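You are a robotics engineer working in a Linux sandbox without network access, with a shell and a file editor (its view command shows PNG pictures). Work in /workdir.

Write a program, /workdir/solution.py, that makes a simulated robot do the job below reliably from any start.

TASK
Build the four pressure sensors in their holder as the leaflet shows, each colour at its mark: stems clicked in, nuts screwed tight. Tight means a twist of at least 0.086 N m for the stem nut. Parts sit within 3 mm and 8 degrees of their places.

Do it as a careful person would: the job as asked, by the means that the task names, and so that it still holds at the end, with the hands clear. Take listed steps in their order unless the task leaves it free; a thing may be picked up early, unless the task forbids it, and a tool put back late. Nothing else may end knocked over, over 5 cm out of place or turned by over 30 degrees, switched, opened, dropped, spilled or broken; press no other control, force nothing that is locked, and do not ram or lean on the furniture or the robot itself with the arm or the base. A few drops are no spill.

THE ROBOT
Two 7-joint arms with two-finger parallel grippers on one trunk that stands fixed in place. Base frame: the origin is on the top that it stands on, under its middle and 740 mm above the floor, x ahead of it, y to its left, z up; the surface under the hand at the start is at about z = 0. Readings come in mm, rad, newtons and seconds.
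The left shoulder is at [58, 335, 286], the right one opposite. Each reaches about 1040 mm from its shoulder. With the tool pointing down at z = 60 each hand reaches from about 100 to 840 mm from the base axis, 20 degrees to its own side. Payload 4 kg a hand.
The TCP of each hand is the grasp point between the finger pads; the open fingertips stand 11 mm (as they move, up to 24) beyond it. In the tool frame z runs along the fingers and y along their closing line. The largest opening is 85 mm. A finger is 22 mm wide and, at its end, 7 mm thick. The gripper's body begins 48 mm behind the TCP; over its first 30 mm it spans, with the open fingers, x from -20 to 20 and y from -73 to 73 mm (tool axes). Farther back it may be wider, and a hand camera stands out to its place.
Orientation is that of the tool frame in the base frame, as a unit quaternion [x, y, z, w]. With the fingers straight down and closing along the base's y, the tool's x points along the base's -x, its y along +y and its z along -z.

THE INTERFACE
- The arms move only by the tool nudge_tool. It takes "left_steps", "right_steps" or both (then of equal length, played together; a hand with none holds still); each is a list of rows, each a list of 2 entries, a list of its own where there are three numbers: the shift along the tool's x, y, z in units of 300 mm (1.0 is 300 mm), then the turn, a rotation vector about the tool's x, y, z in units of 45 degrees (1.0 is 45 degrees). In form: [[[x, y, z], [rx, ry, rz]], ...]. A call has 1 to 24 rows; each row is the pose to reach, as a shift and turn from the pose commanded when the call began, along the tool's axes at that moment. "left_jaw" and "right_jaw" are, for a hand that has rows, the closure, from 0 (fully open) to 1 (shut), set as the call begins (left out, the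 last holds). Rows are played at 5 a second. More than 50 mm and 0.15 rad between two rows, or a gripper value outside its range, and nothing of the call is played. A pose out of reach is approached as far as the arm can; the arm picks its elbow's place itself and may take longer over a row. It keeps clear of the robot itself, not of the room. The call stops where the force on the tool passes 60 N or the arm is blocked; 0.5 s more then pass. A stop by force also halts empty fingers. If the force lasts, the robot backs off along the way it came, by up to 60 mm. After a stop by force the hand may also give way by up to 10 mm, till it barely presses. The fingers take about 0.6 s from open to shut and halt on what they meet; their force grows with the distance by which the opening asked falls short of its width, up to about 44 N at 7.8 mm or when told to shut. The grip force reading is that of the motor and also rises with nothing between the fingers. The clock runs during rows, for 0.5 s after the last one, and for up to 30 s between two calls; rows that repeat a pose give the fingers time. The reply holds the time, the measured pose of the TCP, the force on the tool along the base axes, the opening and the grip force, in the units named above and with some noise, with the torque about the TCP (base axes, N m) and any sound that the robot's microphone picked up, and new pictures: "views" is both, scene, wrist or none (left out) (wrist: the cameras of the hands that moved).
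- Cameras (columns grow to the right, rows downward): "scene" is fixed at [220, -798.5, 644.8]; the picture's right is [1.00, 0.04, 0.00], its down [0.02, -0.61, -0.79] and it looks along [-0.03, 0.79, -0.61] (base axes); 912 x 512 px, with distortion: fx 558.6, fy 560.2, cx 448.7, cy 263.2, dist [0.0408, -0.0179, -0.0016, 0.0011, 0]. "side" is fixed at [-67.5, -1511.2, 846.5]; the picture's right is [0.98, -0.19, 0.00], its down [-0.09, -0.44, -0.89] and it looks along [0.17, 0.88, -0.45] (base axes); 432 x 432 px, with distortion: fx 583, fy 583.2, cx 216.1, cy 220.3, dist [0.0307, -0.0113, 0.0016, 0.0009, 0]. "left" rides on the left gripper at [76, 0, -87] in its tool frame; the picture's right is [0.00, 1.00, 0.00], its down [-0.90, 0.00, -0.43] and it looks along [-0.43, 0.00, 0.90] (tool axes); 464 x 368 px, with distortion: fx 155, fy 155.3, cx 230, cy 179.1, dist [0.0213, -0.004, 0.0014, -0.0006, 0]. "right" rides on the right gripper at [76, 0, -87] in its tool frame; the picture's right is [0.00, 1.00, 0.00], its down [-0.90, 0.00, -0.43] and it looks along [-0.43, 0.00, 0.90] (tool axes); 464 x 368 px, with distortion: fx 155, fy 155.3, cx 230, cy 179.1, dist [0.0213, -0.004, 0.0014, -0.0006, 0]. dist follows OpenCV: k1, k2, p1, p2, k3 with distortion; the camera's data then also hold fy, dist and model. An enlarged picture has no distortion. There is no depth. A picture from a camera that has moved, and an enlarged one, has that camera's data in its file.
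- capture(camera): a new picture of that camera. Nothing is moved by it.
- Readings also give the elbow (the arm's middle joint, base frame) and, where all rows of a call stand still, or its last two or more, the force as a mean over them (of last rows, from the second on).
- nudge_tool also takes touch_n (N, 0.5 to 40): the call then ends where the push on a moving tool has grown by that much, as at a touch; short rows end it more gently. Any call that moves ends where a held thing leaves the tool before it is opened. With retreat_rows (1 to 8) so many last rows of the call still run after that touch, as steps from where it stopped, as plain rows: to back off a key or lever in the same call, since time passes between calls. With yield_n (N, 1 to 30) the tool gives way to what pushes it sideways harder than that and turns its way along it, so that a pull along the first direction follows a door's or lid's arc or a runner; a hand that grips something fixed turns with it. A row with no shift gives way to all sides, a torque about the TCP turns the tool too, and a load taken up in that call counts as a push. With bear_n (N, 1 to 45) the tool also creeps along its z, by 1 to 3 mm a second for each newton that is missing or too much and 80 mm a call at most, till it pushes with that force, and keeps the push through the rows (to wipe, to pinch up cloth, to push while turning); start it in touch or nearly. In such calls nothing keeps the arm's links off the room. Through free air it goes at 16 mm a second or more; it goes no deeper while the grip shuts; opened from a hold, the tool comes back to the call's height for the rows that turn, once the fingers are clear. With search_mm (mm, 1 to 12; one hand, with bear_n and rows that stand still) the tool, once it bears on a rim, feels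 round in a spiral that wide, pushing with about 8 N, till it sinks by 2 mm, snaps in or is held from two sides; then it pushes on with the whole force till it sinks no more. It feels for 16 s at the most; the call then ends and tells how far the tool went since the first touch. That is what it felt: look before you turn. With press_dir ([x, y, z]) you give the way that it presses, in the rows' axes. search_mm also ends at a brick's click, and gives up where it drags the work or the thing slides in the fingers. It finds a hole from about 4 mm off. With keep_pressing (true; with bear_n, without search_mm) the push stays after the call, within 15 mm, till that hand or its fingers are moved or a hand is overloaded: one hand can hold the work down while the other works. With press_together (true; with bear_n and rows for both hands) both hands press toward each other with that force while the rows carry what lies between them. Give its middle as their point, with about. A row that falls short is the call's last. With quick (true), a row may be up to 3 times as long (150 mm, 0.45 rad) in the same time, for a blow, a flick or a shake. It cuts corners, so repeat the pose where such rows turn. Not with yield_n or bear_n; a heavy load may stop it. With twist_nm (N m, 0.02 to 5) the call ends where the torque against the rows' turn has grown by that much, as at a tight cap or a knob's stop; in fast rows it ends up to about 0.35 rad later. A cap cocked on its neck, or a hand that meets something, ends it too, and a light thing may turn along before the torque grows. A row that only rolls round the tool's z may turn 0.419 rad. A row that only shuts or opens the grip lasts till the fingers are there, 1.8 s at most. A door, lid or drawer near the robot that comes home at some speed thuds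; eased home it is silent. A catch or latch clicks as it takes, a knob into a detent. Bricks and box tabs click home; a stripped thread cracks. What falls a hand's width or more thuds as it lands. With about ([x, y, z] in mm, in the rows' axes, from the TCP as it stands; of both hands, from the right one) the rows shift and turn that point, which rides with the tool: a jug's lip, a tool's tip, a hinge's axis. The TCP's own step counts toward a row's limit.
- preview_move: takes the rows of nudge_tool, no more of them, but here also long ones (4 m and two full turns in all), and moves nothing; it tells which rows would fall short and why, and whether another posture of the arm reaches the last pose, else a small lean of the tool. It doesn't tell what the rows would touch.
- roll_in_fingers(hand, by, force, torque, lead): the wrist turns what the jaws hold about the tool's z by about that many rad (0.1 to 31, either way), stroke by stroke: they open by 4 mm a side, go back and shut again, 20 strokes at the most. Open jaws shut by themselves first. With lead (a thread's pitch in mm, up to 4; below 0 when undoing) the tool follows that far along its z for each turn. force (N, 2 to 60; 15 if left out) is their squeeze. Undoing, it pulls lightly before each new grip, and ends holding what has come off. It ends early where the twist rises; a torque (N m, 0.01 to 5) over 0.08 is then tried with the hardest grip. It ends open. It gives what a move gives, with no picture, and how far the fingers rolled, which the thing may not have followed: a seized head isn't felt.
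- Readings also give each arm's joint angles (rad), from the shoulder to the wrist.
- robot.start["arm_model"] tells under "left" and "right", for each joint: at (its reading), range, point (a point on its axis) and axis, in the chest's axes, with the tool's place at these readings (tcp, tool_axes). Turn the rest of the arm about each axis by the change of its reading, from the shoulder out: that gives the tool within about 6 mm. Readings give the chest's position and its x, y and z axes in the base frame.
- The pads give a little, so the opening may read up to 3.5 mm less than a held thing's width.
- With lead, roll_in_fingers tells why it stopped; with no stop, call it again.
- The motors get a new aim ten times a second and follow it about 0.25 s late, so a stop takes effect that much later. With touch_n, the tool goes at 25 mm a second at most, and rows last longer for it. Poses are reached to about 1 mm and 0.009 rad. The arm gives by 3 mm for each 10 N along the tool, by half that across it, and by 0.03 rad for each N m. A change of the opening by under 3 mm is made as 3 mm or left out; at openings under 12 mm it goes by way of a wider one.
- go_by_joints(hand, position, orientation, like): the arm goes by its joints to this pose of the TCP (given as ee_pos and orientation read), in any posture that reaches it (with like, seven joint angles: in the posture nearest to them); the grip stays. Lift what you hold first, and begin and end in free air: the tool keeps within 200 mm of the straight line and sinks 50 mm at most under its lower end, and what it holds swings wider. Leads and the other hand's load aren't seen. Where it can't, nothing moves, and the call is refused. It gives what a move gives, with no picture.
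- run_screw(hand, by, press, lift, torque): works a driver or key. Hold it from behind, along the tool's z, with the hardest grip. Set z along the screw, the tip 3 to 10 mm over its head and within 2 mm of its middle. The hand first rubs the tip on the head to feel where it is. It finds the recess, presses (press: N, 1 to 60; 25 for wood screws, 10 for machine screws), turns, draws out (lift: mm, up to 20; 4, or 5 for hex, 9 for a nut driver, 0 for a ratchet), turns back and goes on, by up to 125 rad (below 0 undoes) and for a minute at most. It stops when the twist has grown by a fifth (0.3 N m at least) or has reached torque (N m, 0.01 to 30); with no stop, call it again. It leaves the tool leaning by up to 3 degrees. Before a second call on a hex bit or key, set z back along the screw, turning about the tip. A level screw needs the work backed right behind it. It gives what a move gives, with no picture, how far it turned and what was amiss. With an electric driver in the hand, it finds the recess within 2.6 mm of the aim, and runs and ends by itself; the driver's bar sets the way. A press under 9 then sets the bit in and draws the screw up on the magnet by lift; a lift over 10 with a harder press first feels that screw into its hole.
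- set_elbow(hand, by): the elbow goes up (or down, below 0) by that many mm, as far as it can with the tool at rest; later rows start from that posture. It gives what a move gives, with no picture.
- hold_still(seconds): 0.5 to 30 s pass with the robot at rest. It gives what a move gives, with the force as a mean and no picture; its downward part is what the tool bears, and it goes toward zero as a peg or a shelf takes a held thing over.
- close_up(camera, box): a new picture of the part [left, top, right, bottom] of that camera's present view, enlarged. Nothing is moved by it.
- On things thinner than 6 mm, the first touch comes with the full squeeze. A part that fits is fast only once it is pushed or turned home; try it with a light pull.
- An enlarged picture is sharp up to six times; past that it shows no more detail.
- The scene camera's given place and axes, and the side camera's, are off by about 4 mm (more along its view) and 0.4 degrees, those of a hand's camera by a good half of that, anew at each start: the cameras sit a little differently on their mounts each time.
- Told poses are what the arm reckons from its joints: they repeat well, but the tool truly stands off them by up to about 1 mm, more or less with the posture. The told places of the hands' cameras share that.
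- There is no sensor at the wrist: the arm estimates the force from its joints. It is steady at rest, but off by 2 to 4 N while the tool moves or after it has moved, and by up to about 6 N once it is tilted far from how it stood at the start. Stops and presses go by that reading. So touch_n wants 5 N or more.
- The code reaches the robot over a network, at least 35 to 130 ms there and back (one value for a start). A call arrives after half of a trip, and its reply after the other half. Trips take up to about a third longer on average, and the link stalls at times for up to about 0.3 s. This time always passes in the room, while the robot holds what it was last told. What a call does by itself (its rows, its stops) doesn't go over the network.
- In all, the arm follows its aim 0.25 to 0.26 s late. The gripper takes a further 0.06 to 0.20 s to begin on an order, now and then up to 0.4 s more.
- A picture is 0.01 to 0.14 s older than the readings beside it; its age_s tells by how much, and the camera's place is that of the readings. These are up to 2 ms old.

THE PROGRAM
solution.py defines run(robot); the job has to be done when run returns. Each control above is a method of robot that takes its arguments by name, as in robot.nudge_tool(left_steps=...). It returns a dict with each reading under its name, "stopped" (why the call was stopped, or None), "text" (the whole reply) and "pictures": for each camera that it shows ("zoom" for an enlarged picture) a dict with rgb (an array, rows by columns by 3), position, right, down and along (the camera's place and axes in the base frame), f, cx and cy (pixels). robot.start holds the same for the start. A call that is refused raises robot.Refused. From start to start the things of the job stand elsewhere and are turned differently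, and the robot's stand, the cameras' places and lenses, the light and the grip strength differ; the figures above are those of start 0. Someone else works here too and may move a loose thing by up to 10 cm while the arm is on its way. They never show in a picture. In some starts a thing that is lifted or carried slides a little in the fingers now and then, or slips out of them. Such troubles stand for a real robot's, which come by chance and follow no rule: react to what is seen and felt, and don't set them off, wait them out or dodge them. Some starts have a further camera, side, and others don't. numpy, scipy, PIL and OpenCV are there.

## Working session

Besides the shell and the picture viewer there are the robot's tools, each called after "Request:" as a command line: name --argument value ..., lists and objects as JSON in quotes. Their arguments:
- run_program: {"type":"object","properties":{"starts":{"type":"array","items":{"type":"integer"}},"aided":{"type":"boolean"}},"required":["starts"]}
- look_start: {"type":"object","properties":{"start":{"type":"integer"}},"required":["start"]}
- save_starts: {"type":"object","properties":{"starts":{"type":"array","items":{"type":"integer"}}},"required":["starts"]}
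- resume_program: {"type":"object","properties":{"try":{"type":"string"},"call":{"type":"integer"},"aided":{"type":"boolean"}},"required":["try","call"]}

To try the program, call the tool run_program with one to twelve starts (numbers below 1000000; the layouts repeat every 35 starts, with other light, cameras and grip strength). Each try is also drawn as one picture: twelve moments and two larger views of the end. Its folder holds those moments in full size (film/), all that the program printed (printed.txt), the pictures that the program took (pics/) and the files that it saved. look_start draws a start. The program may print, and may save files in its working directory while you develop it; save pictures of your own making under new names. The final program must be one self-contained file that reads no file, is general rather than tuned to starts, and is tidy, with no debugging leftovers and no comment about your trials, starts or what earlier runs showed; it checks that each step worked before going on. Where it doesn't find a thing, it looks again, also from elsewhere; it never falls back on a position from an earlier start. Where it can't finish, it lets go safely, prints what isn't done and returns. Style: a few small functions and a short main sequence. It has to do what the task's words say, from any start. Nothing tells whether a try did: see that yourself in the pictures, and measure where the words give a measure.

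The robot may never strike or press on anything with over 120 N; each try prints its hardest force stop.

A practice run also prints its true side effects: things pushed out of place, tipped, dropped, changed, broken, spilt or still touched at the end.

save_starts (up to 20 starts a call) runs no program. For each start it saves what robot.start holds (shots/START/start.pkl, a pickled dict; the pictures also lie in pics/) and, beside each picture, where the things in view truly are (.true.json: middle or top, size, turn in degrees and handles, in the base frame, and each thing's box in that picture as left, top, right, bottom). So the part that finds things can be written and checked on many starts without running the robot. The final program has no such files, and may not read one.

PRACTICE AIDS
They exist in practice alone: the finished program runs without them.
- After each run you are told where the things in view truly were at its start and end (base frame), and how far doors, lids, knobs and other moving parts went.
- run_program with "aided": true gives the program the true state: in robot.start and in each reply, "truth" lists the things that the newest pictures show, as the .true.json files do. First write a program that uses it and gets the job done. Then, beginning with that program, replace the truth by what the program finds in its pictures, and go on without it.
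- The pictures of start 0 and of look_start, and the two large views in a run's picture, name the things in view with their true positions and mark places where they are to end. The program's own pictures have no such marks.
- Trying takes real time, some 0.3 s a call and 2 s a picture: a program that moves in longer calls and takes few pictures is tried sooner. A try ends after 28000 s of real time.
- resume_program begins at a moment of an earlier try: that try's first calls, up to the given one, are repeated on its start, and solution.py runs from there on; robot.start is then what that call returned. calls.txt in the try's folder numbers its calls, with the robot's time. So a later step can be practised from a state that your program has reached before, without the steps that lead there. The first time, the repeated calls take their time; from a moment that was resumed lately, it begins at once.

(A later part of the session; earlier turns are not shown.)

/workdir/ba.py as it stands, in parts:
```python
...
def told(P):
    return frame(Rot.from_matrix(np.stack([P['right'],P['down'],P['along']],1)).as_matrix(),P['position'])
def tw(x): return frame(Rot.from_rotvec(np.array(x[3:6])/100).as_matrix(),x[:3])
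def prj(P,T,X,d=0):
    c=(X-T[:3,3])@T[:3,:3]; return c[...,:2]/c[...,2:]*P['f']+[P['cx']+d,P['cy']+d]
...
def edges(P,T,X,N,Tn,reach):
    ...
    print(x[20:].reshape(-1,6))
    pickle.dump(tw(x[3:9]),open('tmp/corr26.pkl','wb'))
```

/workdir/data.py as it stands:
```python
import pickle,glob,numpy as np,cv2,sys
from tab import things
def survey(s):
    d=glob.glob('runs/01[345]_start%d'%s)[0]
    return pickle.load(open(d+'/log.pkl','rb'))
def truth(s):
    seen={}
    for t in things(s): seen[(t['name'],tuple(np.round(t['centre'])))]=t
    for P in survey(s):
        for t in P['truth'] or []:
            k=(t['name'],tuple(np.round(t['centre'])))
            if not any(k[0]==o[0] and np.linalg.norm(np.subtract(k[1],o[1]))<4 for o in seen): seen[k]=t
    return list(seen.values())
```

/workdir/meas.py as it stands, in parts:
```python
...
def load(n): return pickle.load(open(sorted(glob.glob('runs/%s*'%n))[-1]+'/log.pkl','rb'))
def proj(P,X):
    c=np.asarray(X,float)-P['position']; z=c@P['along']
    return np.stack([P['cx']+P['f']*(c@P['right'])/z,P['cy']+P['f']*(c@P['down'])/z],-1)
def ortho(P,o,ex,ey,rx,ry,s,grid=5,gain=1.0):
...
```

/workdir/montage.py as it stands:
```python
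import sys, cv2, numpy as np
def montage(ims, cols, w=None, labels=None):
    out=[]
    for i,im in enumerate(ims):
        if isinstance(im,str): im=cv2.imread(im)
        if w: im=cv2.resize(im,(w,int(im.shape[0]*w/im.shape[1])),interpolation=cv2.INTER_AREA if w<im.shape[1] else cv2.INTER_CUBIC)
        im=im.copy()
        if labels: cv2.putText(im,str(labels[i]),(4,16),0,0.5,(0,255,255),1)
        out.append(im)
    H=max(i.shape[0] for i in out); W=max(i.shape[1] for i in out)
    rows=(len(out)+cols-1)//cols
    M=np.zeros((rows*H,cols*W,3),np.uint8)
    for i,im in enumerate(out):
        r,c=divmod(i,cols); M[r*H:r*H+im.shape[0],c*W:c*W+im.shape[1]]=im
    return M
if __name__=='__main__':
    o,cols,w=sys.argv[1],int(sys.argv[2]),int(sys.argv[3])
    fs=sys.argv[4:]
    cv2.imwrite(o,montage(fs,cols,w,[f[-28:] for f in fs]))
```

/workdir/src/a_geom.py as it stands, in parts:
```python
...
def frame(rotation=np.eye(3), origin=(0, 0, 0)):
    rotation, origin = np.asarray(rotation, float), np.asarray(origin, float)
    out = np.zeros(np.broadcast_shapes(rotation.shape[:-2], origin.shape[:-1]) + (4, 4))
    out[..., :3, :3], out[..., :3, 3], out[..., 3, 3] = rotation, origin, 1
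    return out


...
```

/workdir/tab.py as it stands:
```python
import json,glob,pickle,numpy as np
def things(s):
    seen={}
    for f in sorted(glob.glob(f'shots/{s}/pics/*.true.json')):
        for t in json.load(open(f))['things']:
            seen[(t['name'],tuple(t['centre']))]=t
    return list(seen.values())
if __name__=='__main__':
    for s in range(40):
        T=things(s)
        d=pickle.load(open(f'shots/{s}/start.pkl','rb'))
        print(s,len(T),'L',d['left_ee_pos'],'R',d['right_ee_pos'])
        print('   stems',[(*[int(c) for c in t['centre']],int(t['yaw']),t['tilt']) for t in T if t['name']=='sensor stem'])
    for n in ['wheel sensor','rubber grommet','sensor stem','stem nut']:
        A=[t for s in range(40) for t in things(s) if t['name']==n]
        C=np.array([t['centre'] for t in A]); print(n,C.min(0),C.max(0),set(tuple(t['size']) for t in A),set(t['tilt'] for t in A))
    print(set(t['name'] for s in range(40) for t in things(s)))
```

View /workdir/tmp/m1.png

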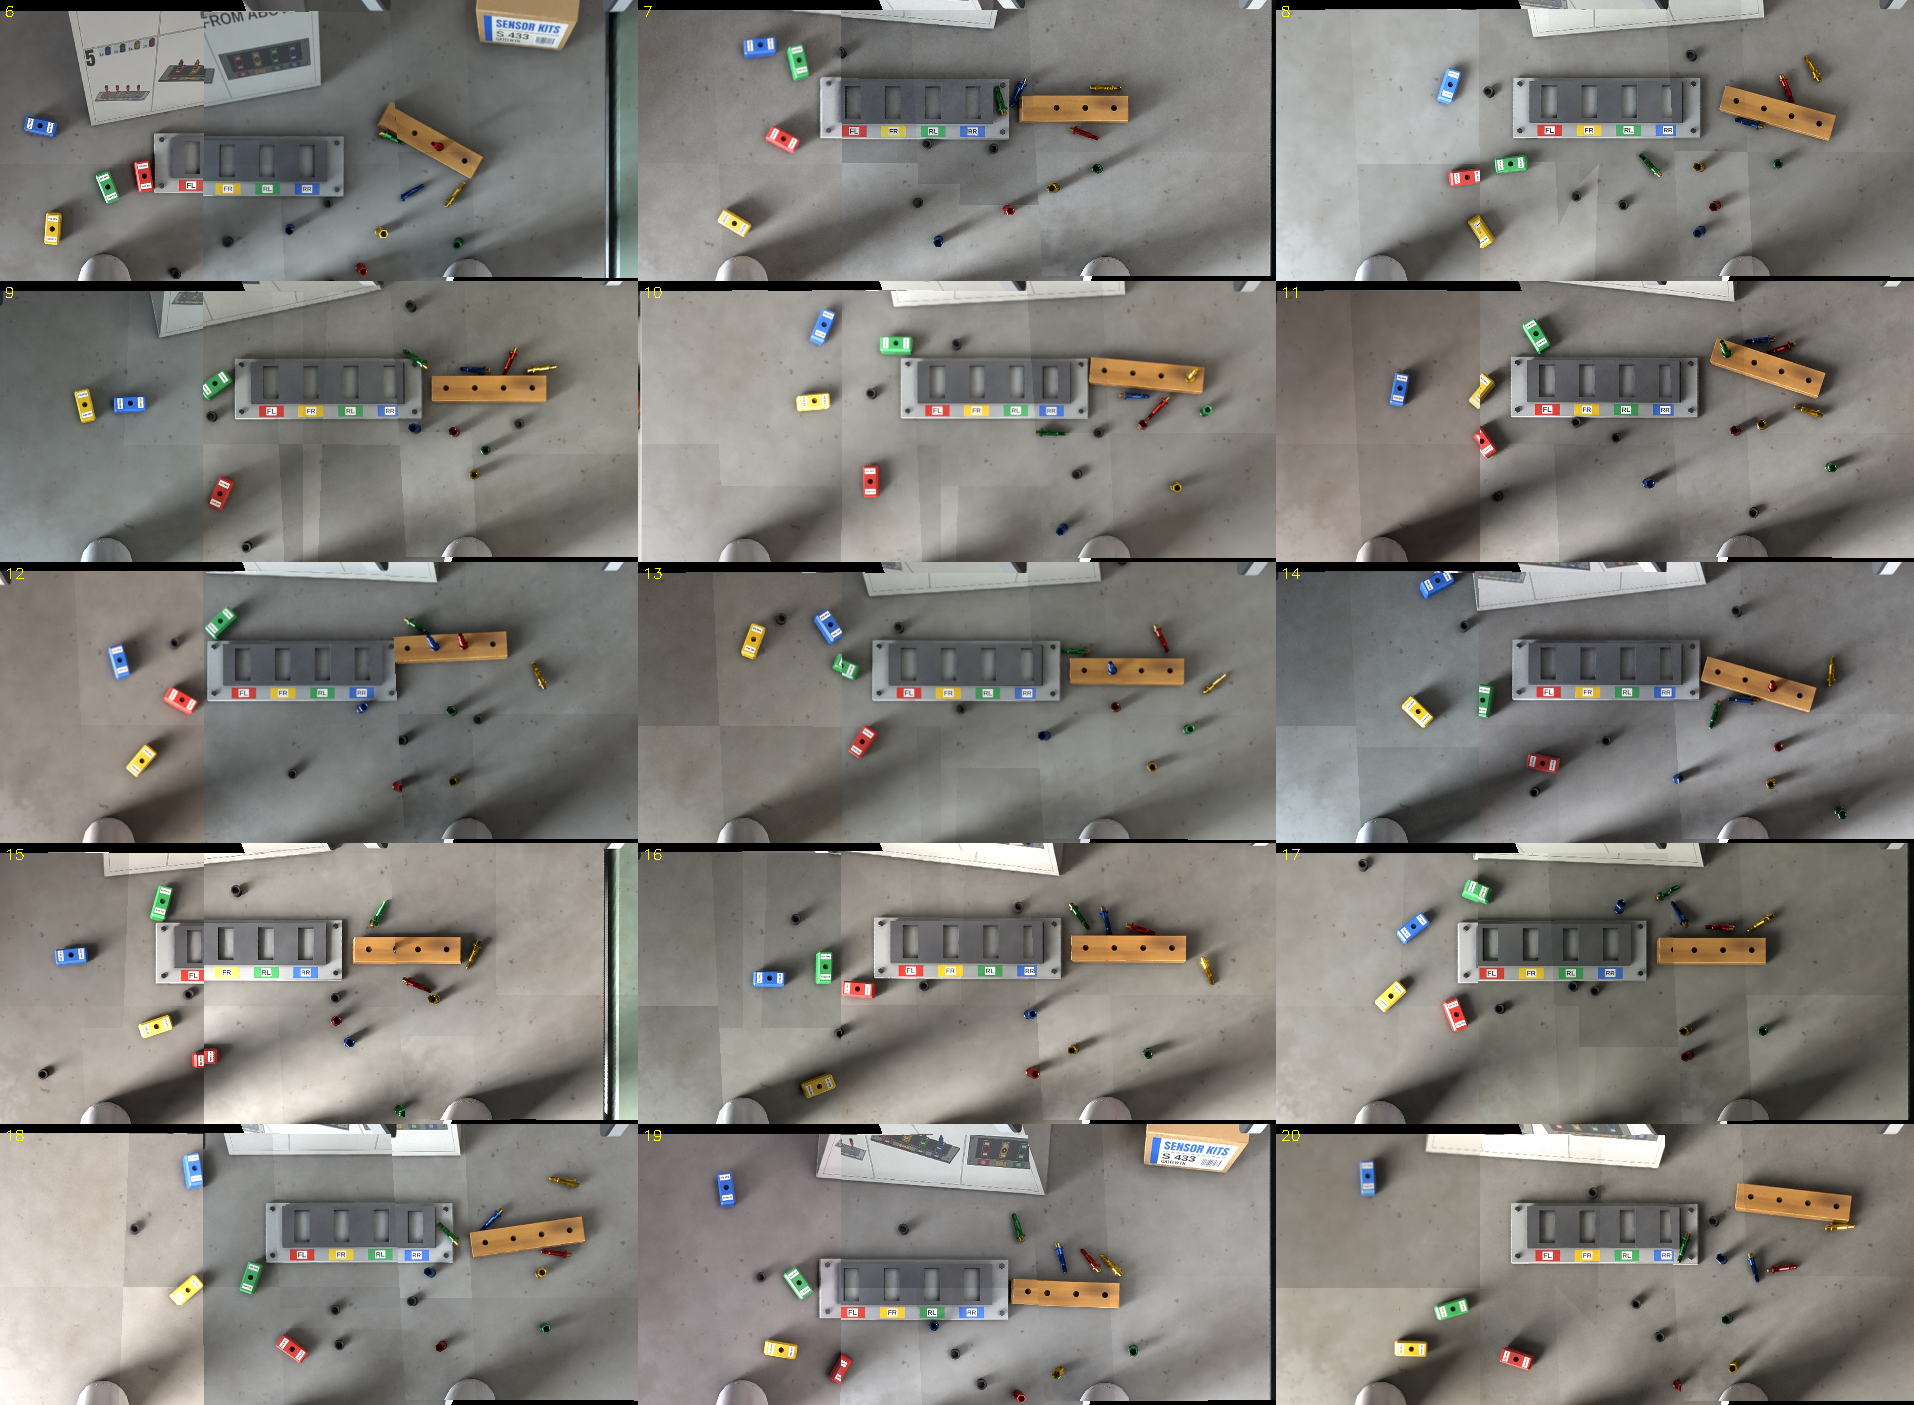

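View /workdir/tmp/m2.png

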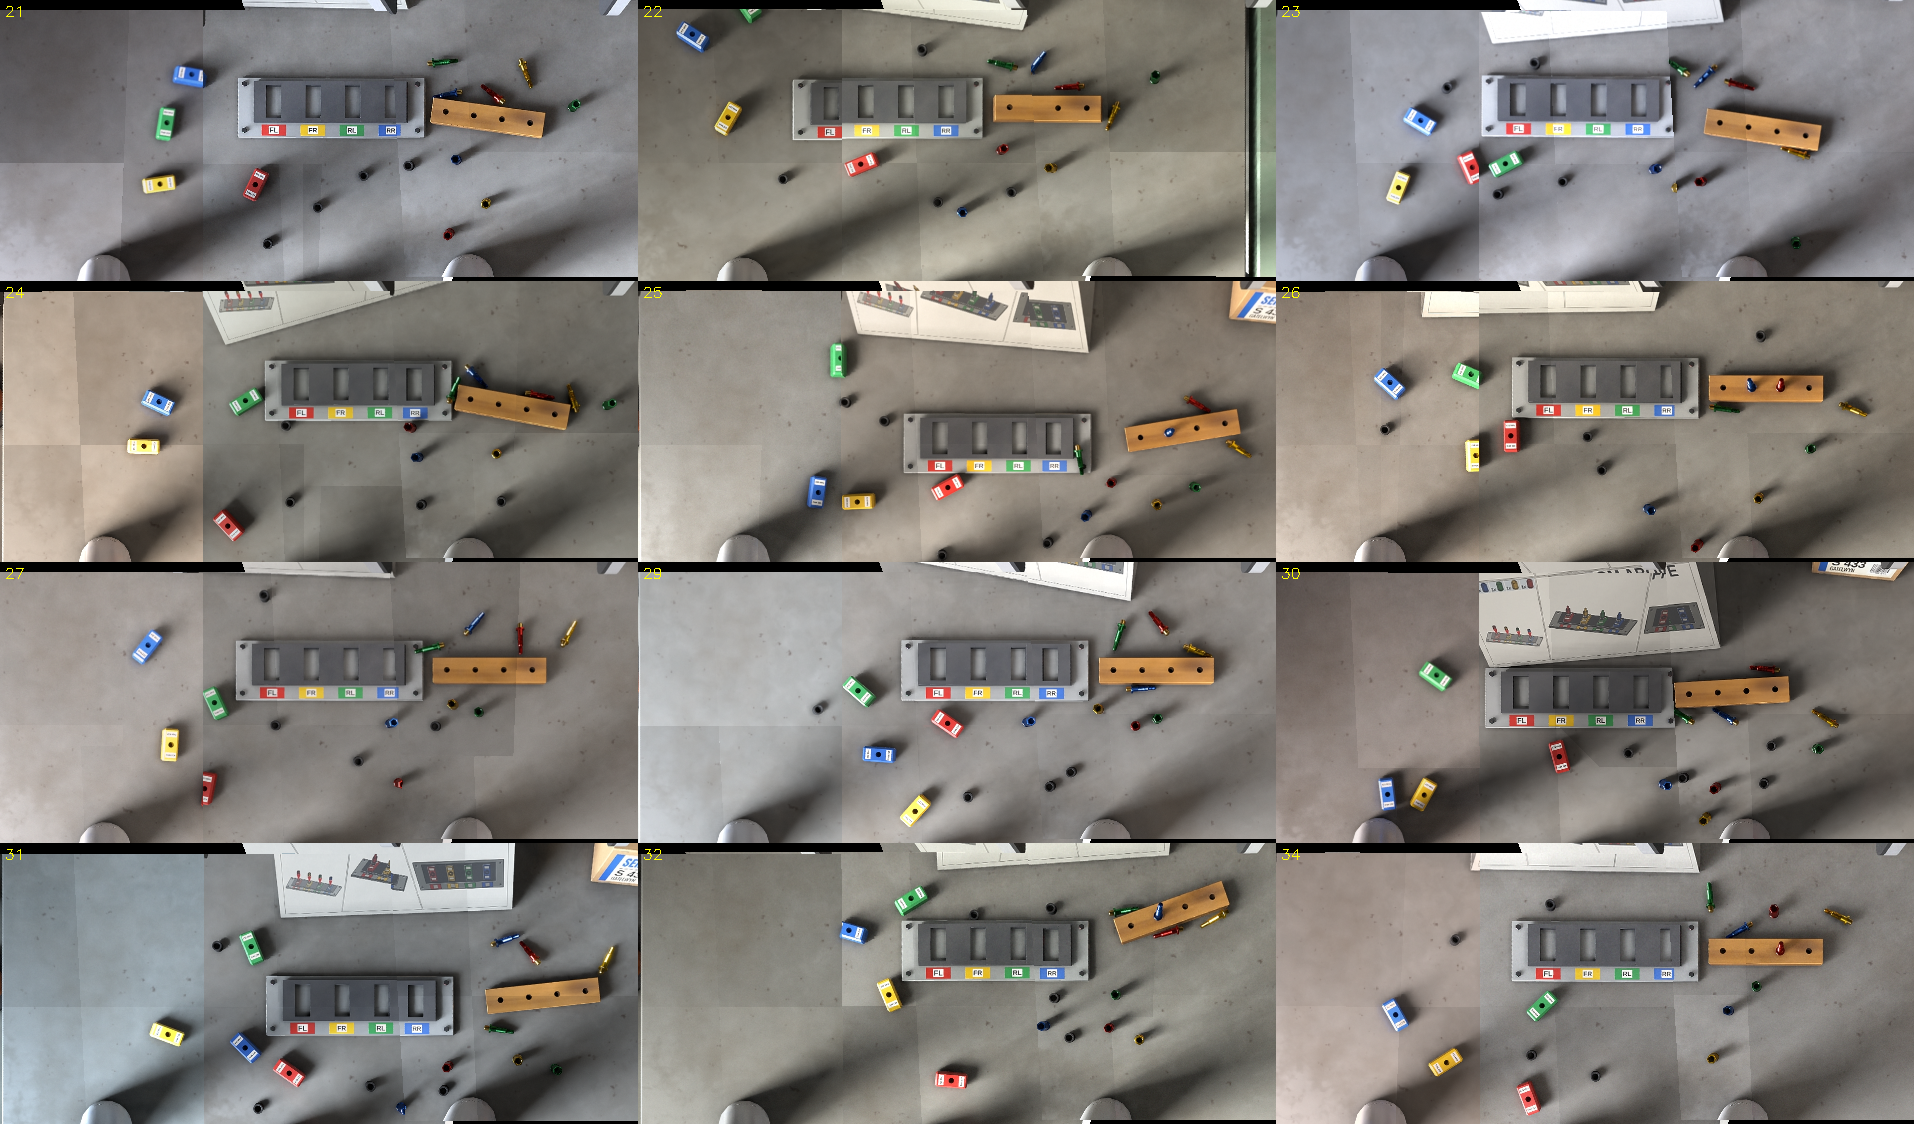

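```bash
cd /workdir && cat >> data.py <<'EOF'
from meas import proj,montage,ortho
def crop(s,c,half=45,sc=2.0,L=None,z=None):
    L=L or [P for P in survey(s) if P['tag']=='tile']; best=None
    for P in L:
        u,v=proj(P,c); H,W=P['rgb'].shape[:2]; m=min(u,v,W-u,H-v)
        k=min(m,half*1.4)*10-np.linalg.norm(np.subtract(c,P['position']))
        if best is None or k>best[0]: best=(k,P)
    return ortho(best[1],c,(0,-1,0),(-1,0,0),(-half,half),(-half,half),sc,0,1.3)
EOF
python3 - <<'EOF'
from data import *
C=[(0,430,-270),(0,325,-296),(2,705,15),(3,412,-262),(4,375,-215),(4,420,-360),(6,320,-190),(7,400,-160),(9,430,-235),(11,460,-350),(12,450,-243),(13,407,-277),(14,310,-310),(18,368,-294),(19,320,-325),(20,345,-227),(21,395,-291),(23,291,-424),(24,380,-320),(24,360,-490),(25,242,-282),(27,410,-263),(28,690,21),(30,292,-217),(32,442,-363),(32,410,-480),(33,732,66),(26,334,-296)]
cv2.imwrite('tmp/m1.png',montage([crop(s,np.array([x,y,8.]),55,2.4) for s,x,y in C],7,None,[c[0] for c in C]))
ims=[]
for s in (0,13,24):
    ims+=[P['rgb'][...,::-1] for P in survey(s) if P['tag']=='pads'][:3 if s else 6]
cv2.imwrite('tmp/m2.png',montage(ims,3,464))
EOF
```

```text
(no output)
```

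View /workdir/tmp/m1.png

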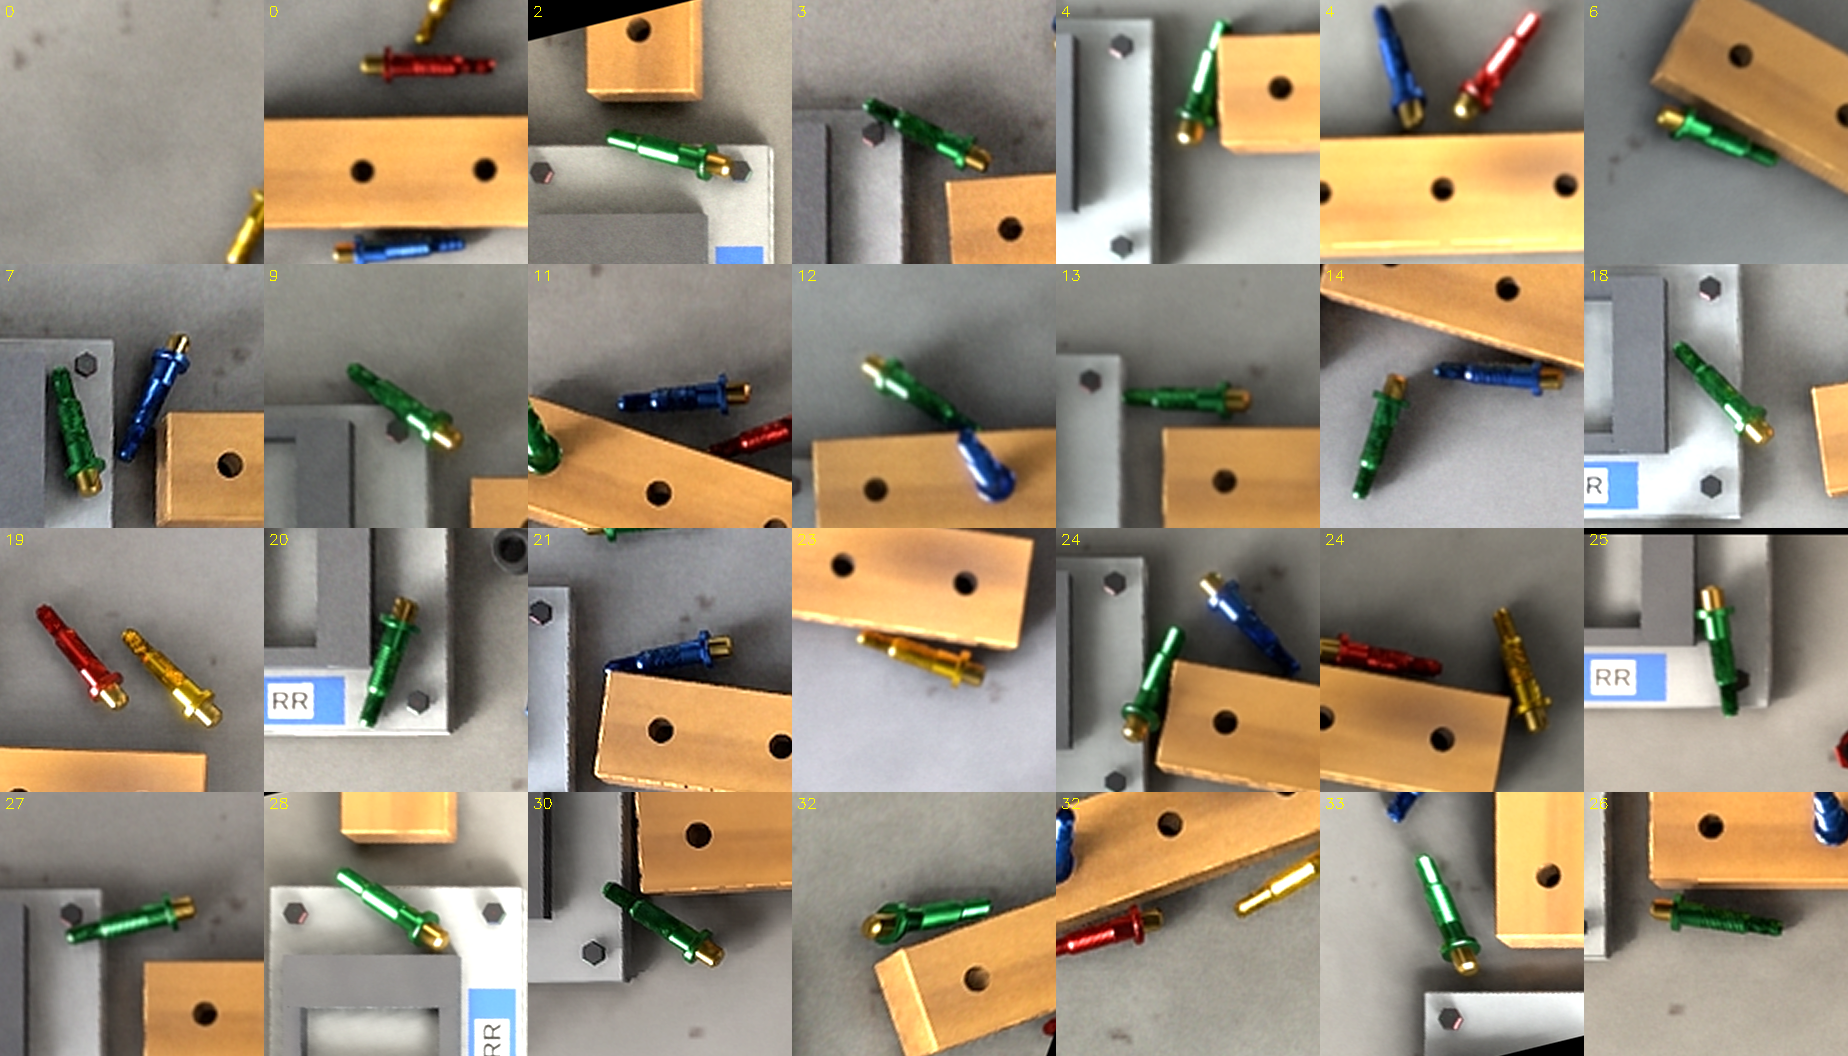

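View /workdir/tmp/m2.png

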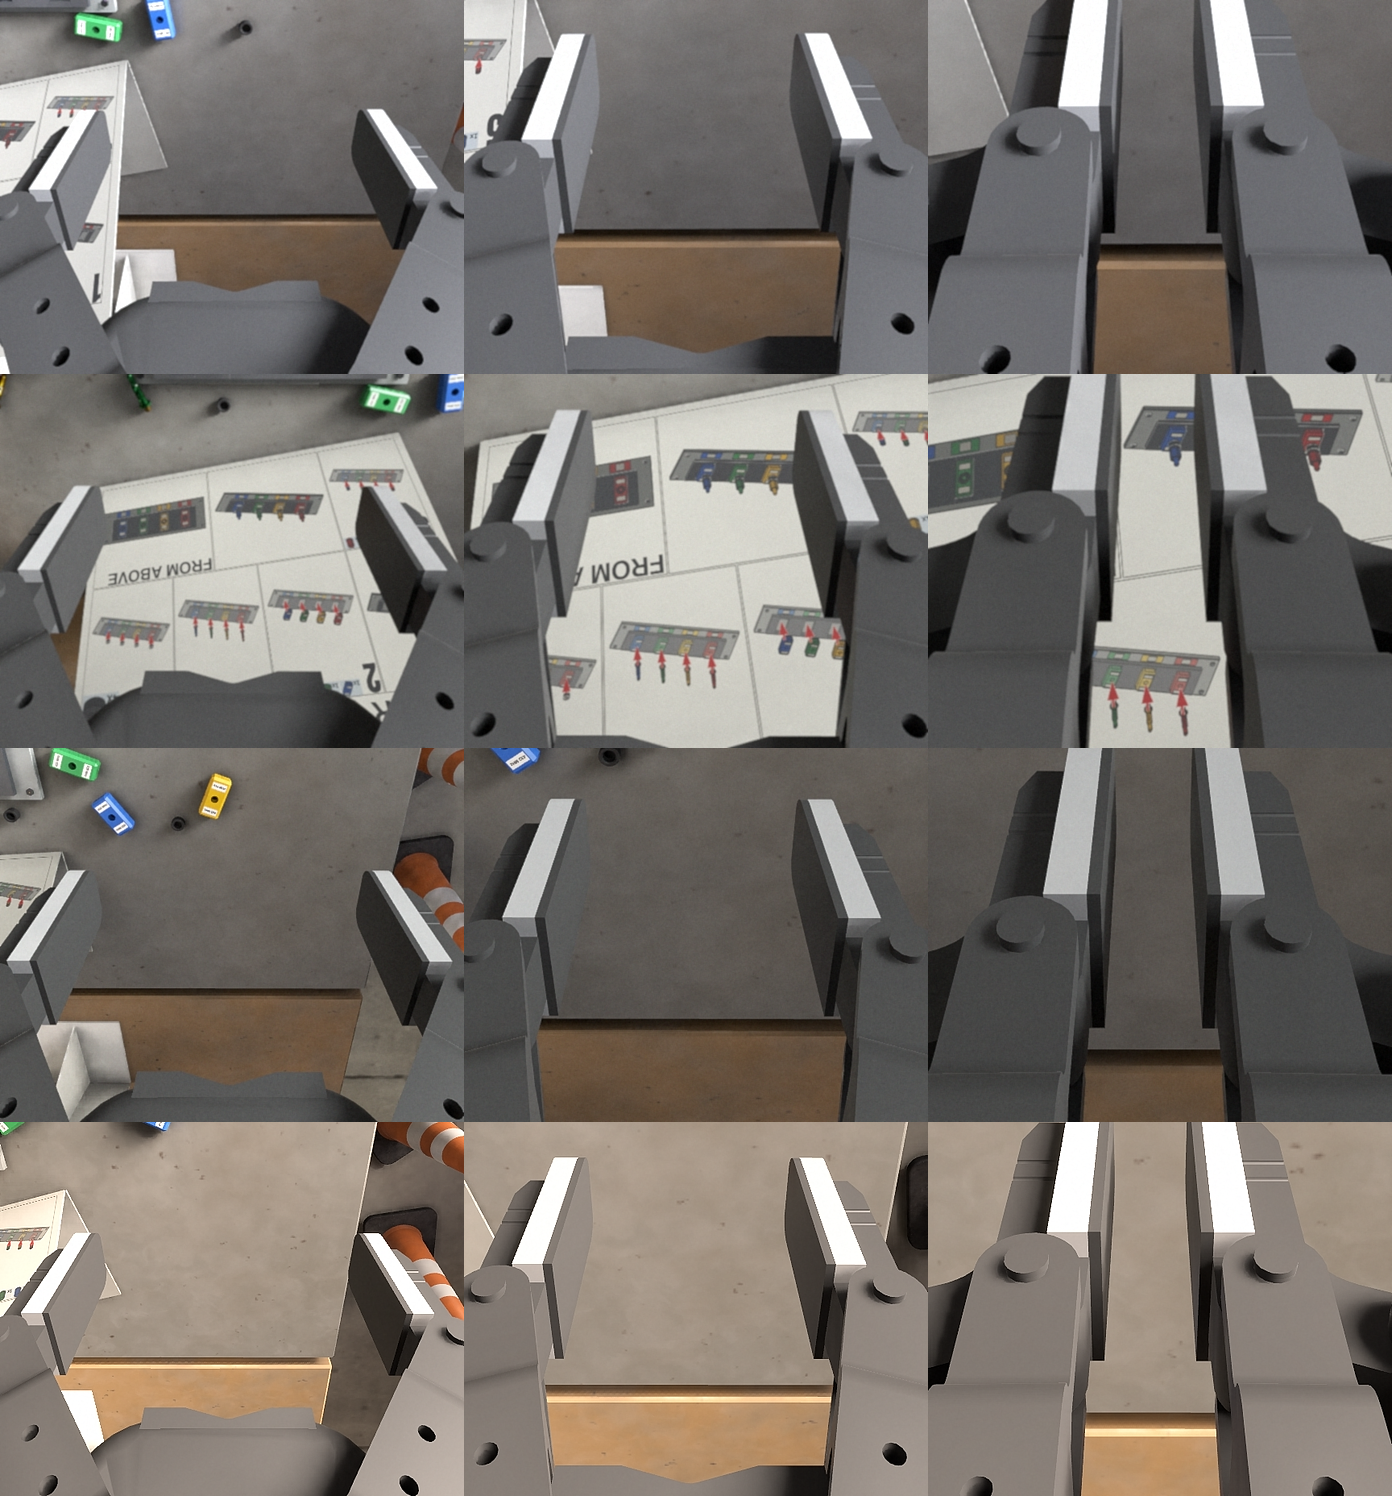

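```bash
cd /workdir && cat > padfit.py <<'EOF'
from ba import *
from data import survey
def quad(side,w,g,tip):
    y0,y1=side*(w/2+g[0]),side*(w/2+g[1]); z0,z1=tip-g[2],tip
    X=[];T=[];K=[]
    for k,y in enumerate((y0,y1)):
        for t in np.linspace(.1,.9,8): X.append([11,y,z0+t*(z1-z0)]);T.append([0,0,1]);K.append(k)
    for k,z in enumerate((z0,z1)):
        for t in (.4,.5,.6): X.append([11,y0+t*(y1-y0),z]);T.append([0,1,0]);K.append(2+k)
    return np.array(X),np.array(T,float),K
def model(w,g,tip):
    a,b=quad(-1,w,g,tip),quad(1,w,g,tip); return [np.concatenate([a[i],b[i]]) for i in range(3)]
cams=[]
for s in range(35):
    L=[P for P in survey(s) if P['tag']=='pads']
    for i in (0,3): cams.append([(P,np.linalg.inv(frame(P['R'],P['p']))@told(P)) for P in L[i:i+2]])
print([ (c[0][0]['opening'],c[1][0]['opening']) for c in cams[:12]])
g=np.array([1.3,6.5,37.5,11,22.1]); D=np.zeros((len(cams),6))
def off(T,d): return frame(origin=d[:3])@T@tw(np.r_[0,0,0,d[3:]])
for i,c in enumerate(cams):
    P,T=c[1]; X,Tn,K=model(P['opening'],g,g[4]); G=np.log(P['rgb'].mean(2)+8).astype(np.float32)
    N=np.zeros_like(X); N[K==0,1]=-np.sign(X[K==0,1]);N[K==1,1]=np.sign(X[K==1,1]);N[K==2,2]=-1.5;N[K==3,2]=1.5
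    S=np.mgrid[-6:6.1:.75,-6:6.1:.75,-6:6.1:.75].reshape(3,-1).T
    v=[cv2.remap(G,prj(P,T,X+k*N-S[:,None]).astype(np.float32),None,1) for k in (-.7,.7)]
    D[i,:3]=S[np.tanh((v[0]-v[1])*5).mean(1).argmax()]
for reach in (4,3,2,2):
    obs=[[edges(P,off(T,D[i]),*[model(P['opening'],g,g[3+j])[k] for k in (0,0,1)],reach) for j,(P,T) in enumerate(c)] for i,c in enumerate(cams)]
    def res(d,i,g): return np.concatenate([np.sum((prj(P,off(T,d),model(P['opening'],g,g[3+j])[0],-0.33)-obs[i][j][0])*obs[i][j][1],1)*obs[i][j][2] for j,(P,T) in enumerate(cams[i])]+[d[3:]/0.35*0.5,d[:3]/2*0.3])
    for it in range(3):
        A=np.zeros((5,5));b=np.zeros(5);keep=[]
        for i in range(len(cams)):
            r=res(D[i],i,g); w=1/np.sqrt(1+(r/0.4)**2); w[-6:]=1
            Jd=np.stack([(res(D[i]+1e-3*e,i,g)-r)/1e-3 for e in np.eye(6)],1)*w[:,None]; Jg=np.stack([(res(D[i],i,g+1e-3*e)-r)/1e-3 for e in np.eye(5)],1)*w[:,None]
            Pi=np.linalg.pinv(Jd); M=Jg-Jd@Pi@Jg; A+=M.T@M; b-=M.T@(r*w); keep.append((Pi,Jg,r*w))
        dg=np.linalg.solve(A,b); g+=dg
        for i,(Pi,Jg,r) in enumerate(keep): D[i]-=Pi@(r+Jg@dg)
    R=np.array([res(D[i],i,g)[:-6] for i in range(len(cams))])
    print(reach,g,np.median(abs(R)),D.mean(0),D.std(0))
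print(np.sort(np.median(abs(R),1))[-8:]); print(R.mean(0).reshape(4,-1).round(1)); print(D[52:54])
pickle.dump([np.linalg.inv(c[1][1])@off(c[1][1],D[i]) for i,c in enumerate(cams)],open('tmp/padcorr.pkl','wb'))
print(pickle.load(open('tmp/corr26.pkl','rb')));print(np.linalg.inv(cams[53][1][1])@off(cams[53][1][1],D[53]))
EOF
time python3 padfit.py
```

```text
[(85.1, 45.3), (85.1, 45.3), (85.3, 45.1), (85.3, 45.1), (85.2, 45.2), (85.2, 45.2), (85.2, 45.3), (85.2, 45.3), (85.2, 45.2), (85.2, 45.2), (85.1, 45.2), (85.1, 45.2)]
4 [ 1.572  6.67  36.985  7.05  17.962] 0.11959563331372822 [ 0.205 -0.188  0.     0.061  0.018  0.   ] [1.864 1.35  2.167 0.227 0.204 0.232]
3 [ 1.579  6.676 36.861  7.063 17.857] 0.10656522864444819 [ 0.209 -0.187  0.     0.063  0.018  0.003] [1.858 1.343 2.156 0.241 0.211 0.255]
2 [ 1.58   6.676 36.703  7.054 17.807] 0.09603962806091051 [ 0.216 -0.186  0.     0.06   0.019  0.01 ] [1.854 1.345 2.142 0.243 0.21  0.256]
2 [ 1.58   6.676 36.59   7.046 17.775] 0.09713950782252138 [ 0.219 -0.184  0.     0.055  0.017  0.01 ] [1.842 1.345 2.163 0.242 0.21  0.259]
[0.151 0.168 0.172 0.173 0.182 0.185 0.193 0.249]
[[ 0.1  0.1  0.1  0.   0.   0.   0.1  0.1 -0.1 -0.1 -0.1 -0.2 -0.2 -0.2  0.  -0.1  0.1  0.  -0.   0.1  0.1  0.1]
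 [-0.1 -0.1 -0.1 -0.1 -0.1 -0.1 -0.1 -0.1  0.   0.   0.   0.   0.1  0.1  0.1  0.1  0.1  0.1  0.  -0.1 -0.1 -0.1]
 [-0.  -0.  -0.  -0.  -0.  -0.  -0.   0.   0.1  0.   0.  -0.  -0.  -0.   0.1  0.1  0.  -0.1 -0.   0.   0.   0. ]
 [ 0.1  0.1  0.1  0.1  0.1  0.1  0.1  0.  -0.1 -0.1 -0.  -0.  -0.  -0.  -0.  -0.1 -0.  -0.1 -0.   0.   0.   0. ]]
[[ 2.403 -1.637 -1.672  0.02  -0.08  -0.008]
 [ 1.1    0.275  0.681  0.427  0.013 -0.334]]
[[ 1.     0.004  0.001  0.194]
 [-0.004  1.    -0.004 -1.063]
 [-0.001  0.004  1.    -0.564]
 [ 0.     0.     0.     1.   ]]
[[ 1.     0.003  0.     0.274]
 [-0.003  1.    -0.004 -1.286]
 [-0.     0.004  1.     0.142]
 [ 0.     0.     0.     1.   ]]
real	0m5.579s
user	0m4.147s
sys	0m0.770s
```

```bash
cd /workdir && cat > colstat.py <<'EOF'
from ba import *
from data import survey,truth
C=pickle.load(open('tmp/padcorr.pkl','rb'))
acc={k:np.zeros((400,400)) for k in ['sensor','nut','stem','table','else','mid']}
gro=[];nuts=[];casts=[]
for s in range(35):
    T=truth(s)
    for P in survey(s):
        if P['tag']!='tile': continue
        M=told(P)@C[2*s+(P['hand']=='right')]
        rgb=cv2.GaussianBlur(P['rgb'].astype(np.float32),(0,0),0.7)
        med=np.median((rgb[::4,::4]+1)/(rgb[::4,::4].mean(2,keepdims=True)+1),axis=(0,1)); lev=np.median(rgb); casts.append([*med,lev])
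        lg=np.log(rgb/med+8); a=lg[...,0]-lg[...,1]; b=lg[...,2]-lg[...,1]
        vv,uu=np.mgrid[:rgb.shape[0],:rgb.shape[1]]; d=np.stack([(uu-P['cx'])/P['f'],(vv-P['cy'])/P['f'],0*uu+1],-1)@M[:3,:3].T
        X=M[:3,3]+d*((10-M[2,3])/d[...,2:]); used=np.zeros(a.shape,bool)
        def add(k,m): acc[k]+=np.histogram2d(b[m],a[m],400,[[-3,2],[-2.5,2.5]])[0]
        for t in T:
            dd=np.hypot(X[...,0]-t['centre'][0],X[...,1]-t['centre'][1]); k={'wheel sensor':'sensor','stem nut':'nut','sensor stem':'stem'}.get(t['name'])
            if k: add(k,dd<{'sensor':16,'nut':9,'stem':7}[k]); used|=dd<45
            if t['name'] in('rubber grommet','stem nut'):
                u,v=prj(P,M,np.array(t['centre'],float))
                if 24<u<440 and 24<v<350: (nuts if k else gro).append(cv2.resize(np.clip(cv2.getRectSubPix(P['rgb'],(44,44),(u,v))[...,::-1]*(140/lev),0,255).astype(np.uint8),None,fx=2,fy=2,interpolation=cv2.INTER_CUBIC))
        if s not in (2,28,33):
            add('table',~used&(X[...,0]<190)&(abs(X[...,1])<500)); add('mid',~used&(X[...,0]>190)&(X[...,0]<450)&(abs(X[...,1])<520)); add('else',~used&(X[...,0]>450))
ims=[]
for k,h in acc.items():
    im=cv2.applyColorMap(np.clip(np.log1p(h)*40,0,255).astype(np.uint8),cv2.COLORMAP_INFERNO)
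    for g in range(0,400,40): cv2.line(im,(g,0),(g,400),(200,200,200) if g==200 else (70,70,70)); cv2.line(im,(0,g),(400,g),(200,200,200) if g==240 else (70,70,70))
    ims.append(im)
cv2.imwrite('tmp/m1.png',montage(ims,3,None,list(acc)))
rng=np.random.default_rng(0)
cv2.imwrite('tmp/m2.png',montage([gro[i] for i in rng.permutation(len(gro))[:72]]+[nuts[i] for i in rng.permutation(len(nuts))[:54]],18))
print(np.percentile(casts,[0,5,50,95,100],axis=0))
EOF
time python3 colstat.py
```

```text
[[  0.934   0.971   0.776  89.782]
 [  0.975   0.987   0.915 103.197]
 [  1.031   1.006   0.964 129.366]
 [  1.077   1.019   1.027 173.006]
 [  1.229   1.029   1.06  230.378]]
real	0m19.361s
user	0m18.543s
sys	0m0.447s
```

View /workdir/tmp/m1.png

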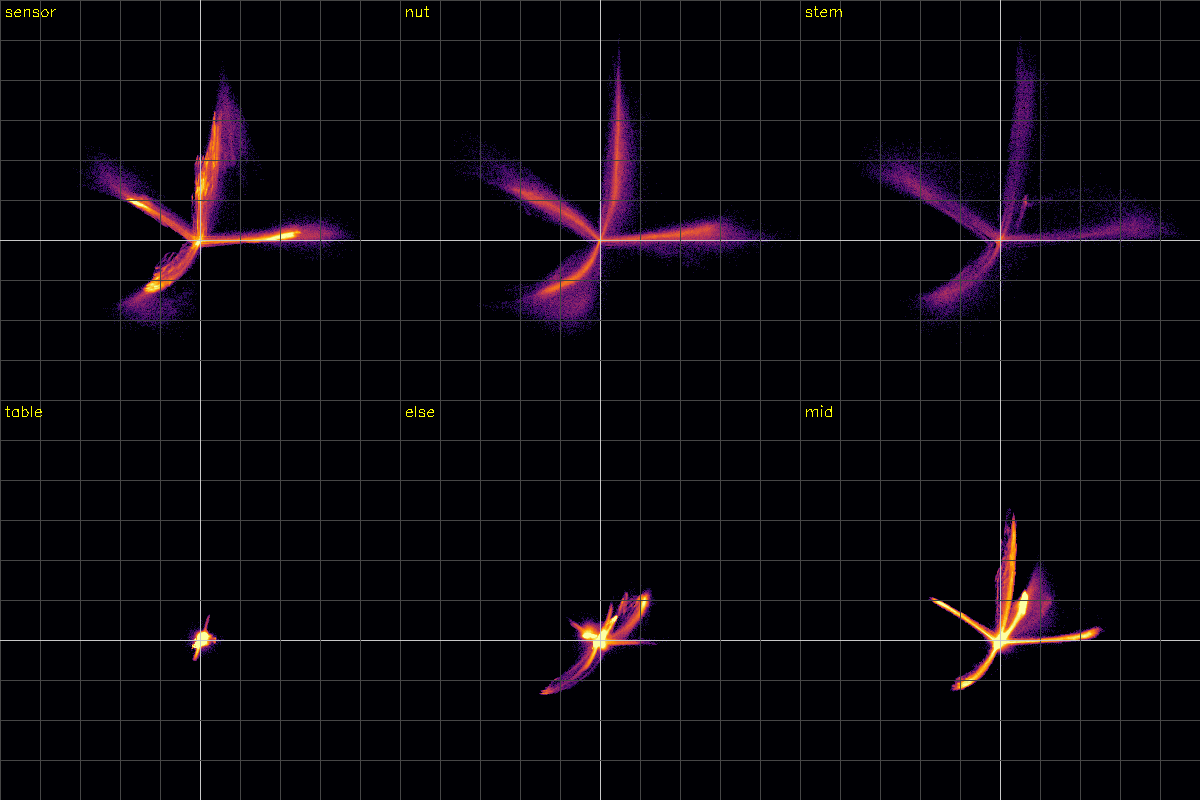

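View /workdir/tmp/m2.png

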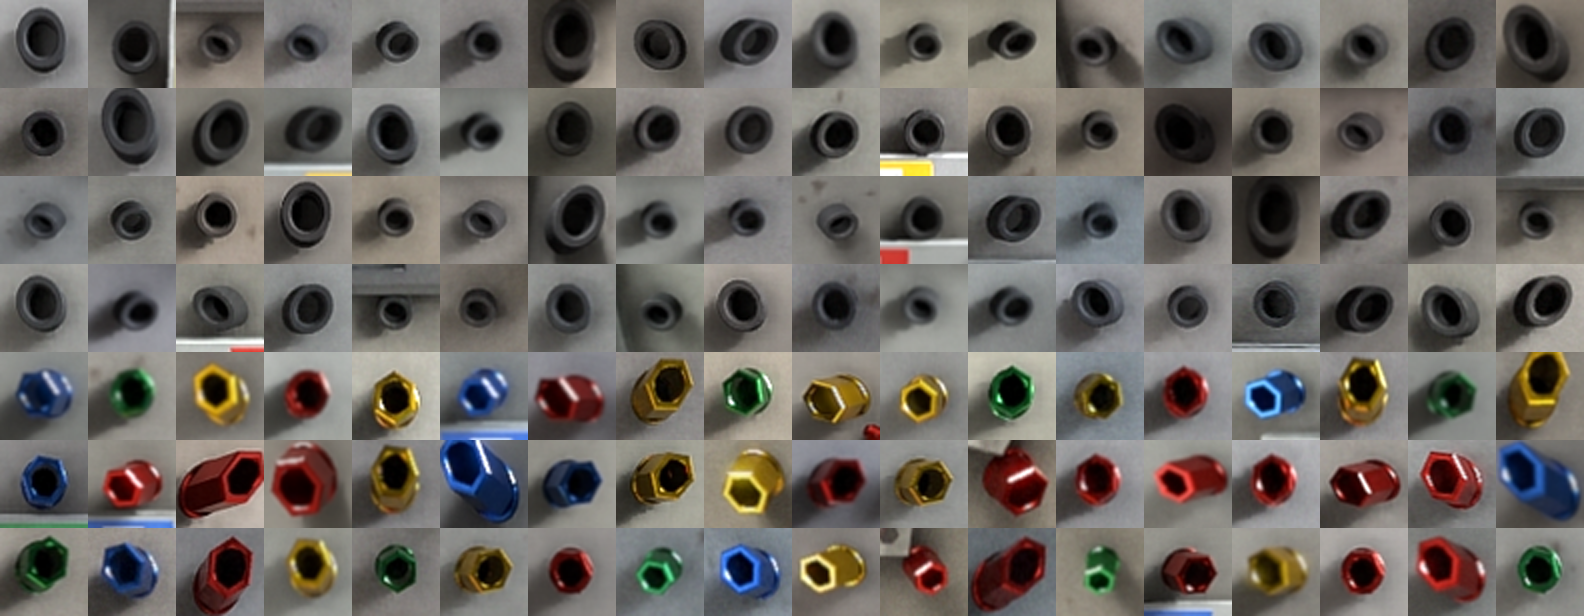

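```bash
cd /workdir && cat > tmp/look1.py <<'EOF'
from ba import *
from data import survey,truth
C=pickle.load(open('tmp/padcorr.pkl','rb'))
def cor(P,s):
    M=told(P)@C[2*s+(P['hand']=='right')]
    return dict(P,position=M[:3,3],right=M[:3,0],down=M[:3,1],along=M[:3,2])
L=[cor(P,26) for P in load('006') if P['hand']=='right']
print([(i,P['tag']) for i,P in enumerate(load('006'))][38:])
def best(L,c,half):
    def k(P):
        u,v=proj(P,c); H,W=P['rgb'].shape[:2]; sc=P['f']/np.linalg.norm(c-P['position']); return sc if min(u,v,W-u,H-v)>half*sc and (c-P['position'])@P['along']>0 else 0
    return max(L,key=k)
ims=[]
for c in ([380,70,8],[380,-230,8]):
    c=np.array(c,float); ims.append(ortho(best(L,c,45),c,(0,-1,0),(-1,0,0),(-35,35),(-55,75),6,10,1.2))
S=[cor(P,6) for P in survey(6)]
ims.append(cv2.resize(S[5]['rgb'][...,::-1],None,fx=1.6,fy=1.6))
cv2.imwrite('tmp/m1.png',np.hstack([cv2.copyMakeBorder(i,0,780-i.shape[0],0,0,0) for i in ims]))
ims=[P['rgb'][...,::-1] for s in (19,30,28,33) for P in survey(s) if P['tag']=='wide']
cv2.imwrite('tmp/m2.png',montage(ims,4,440))
EOF
PYTHONPATH=. python3 tmp/look1.py
```

```text
Traceback (most recent call last):
  File "/workdir/tmp/look1.py", line 1, in <module>
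    from ba import *
  File "/workdir/ba.py", line 2, in <module>
    from a_geom import *
  File "/workdir/src/a_geom.py", line 2, in <module>
    import cv2
ModuleNotFoundError: No module named 'cv2'
```

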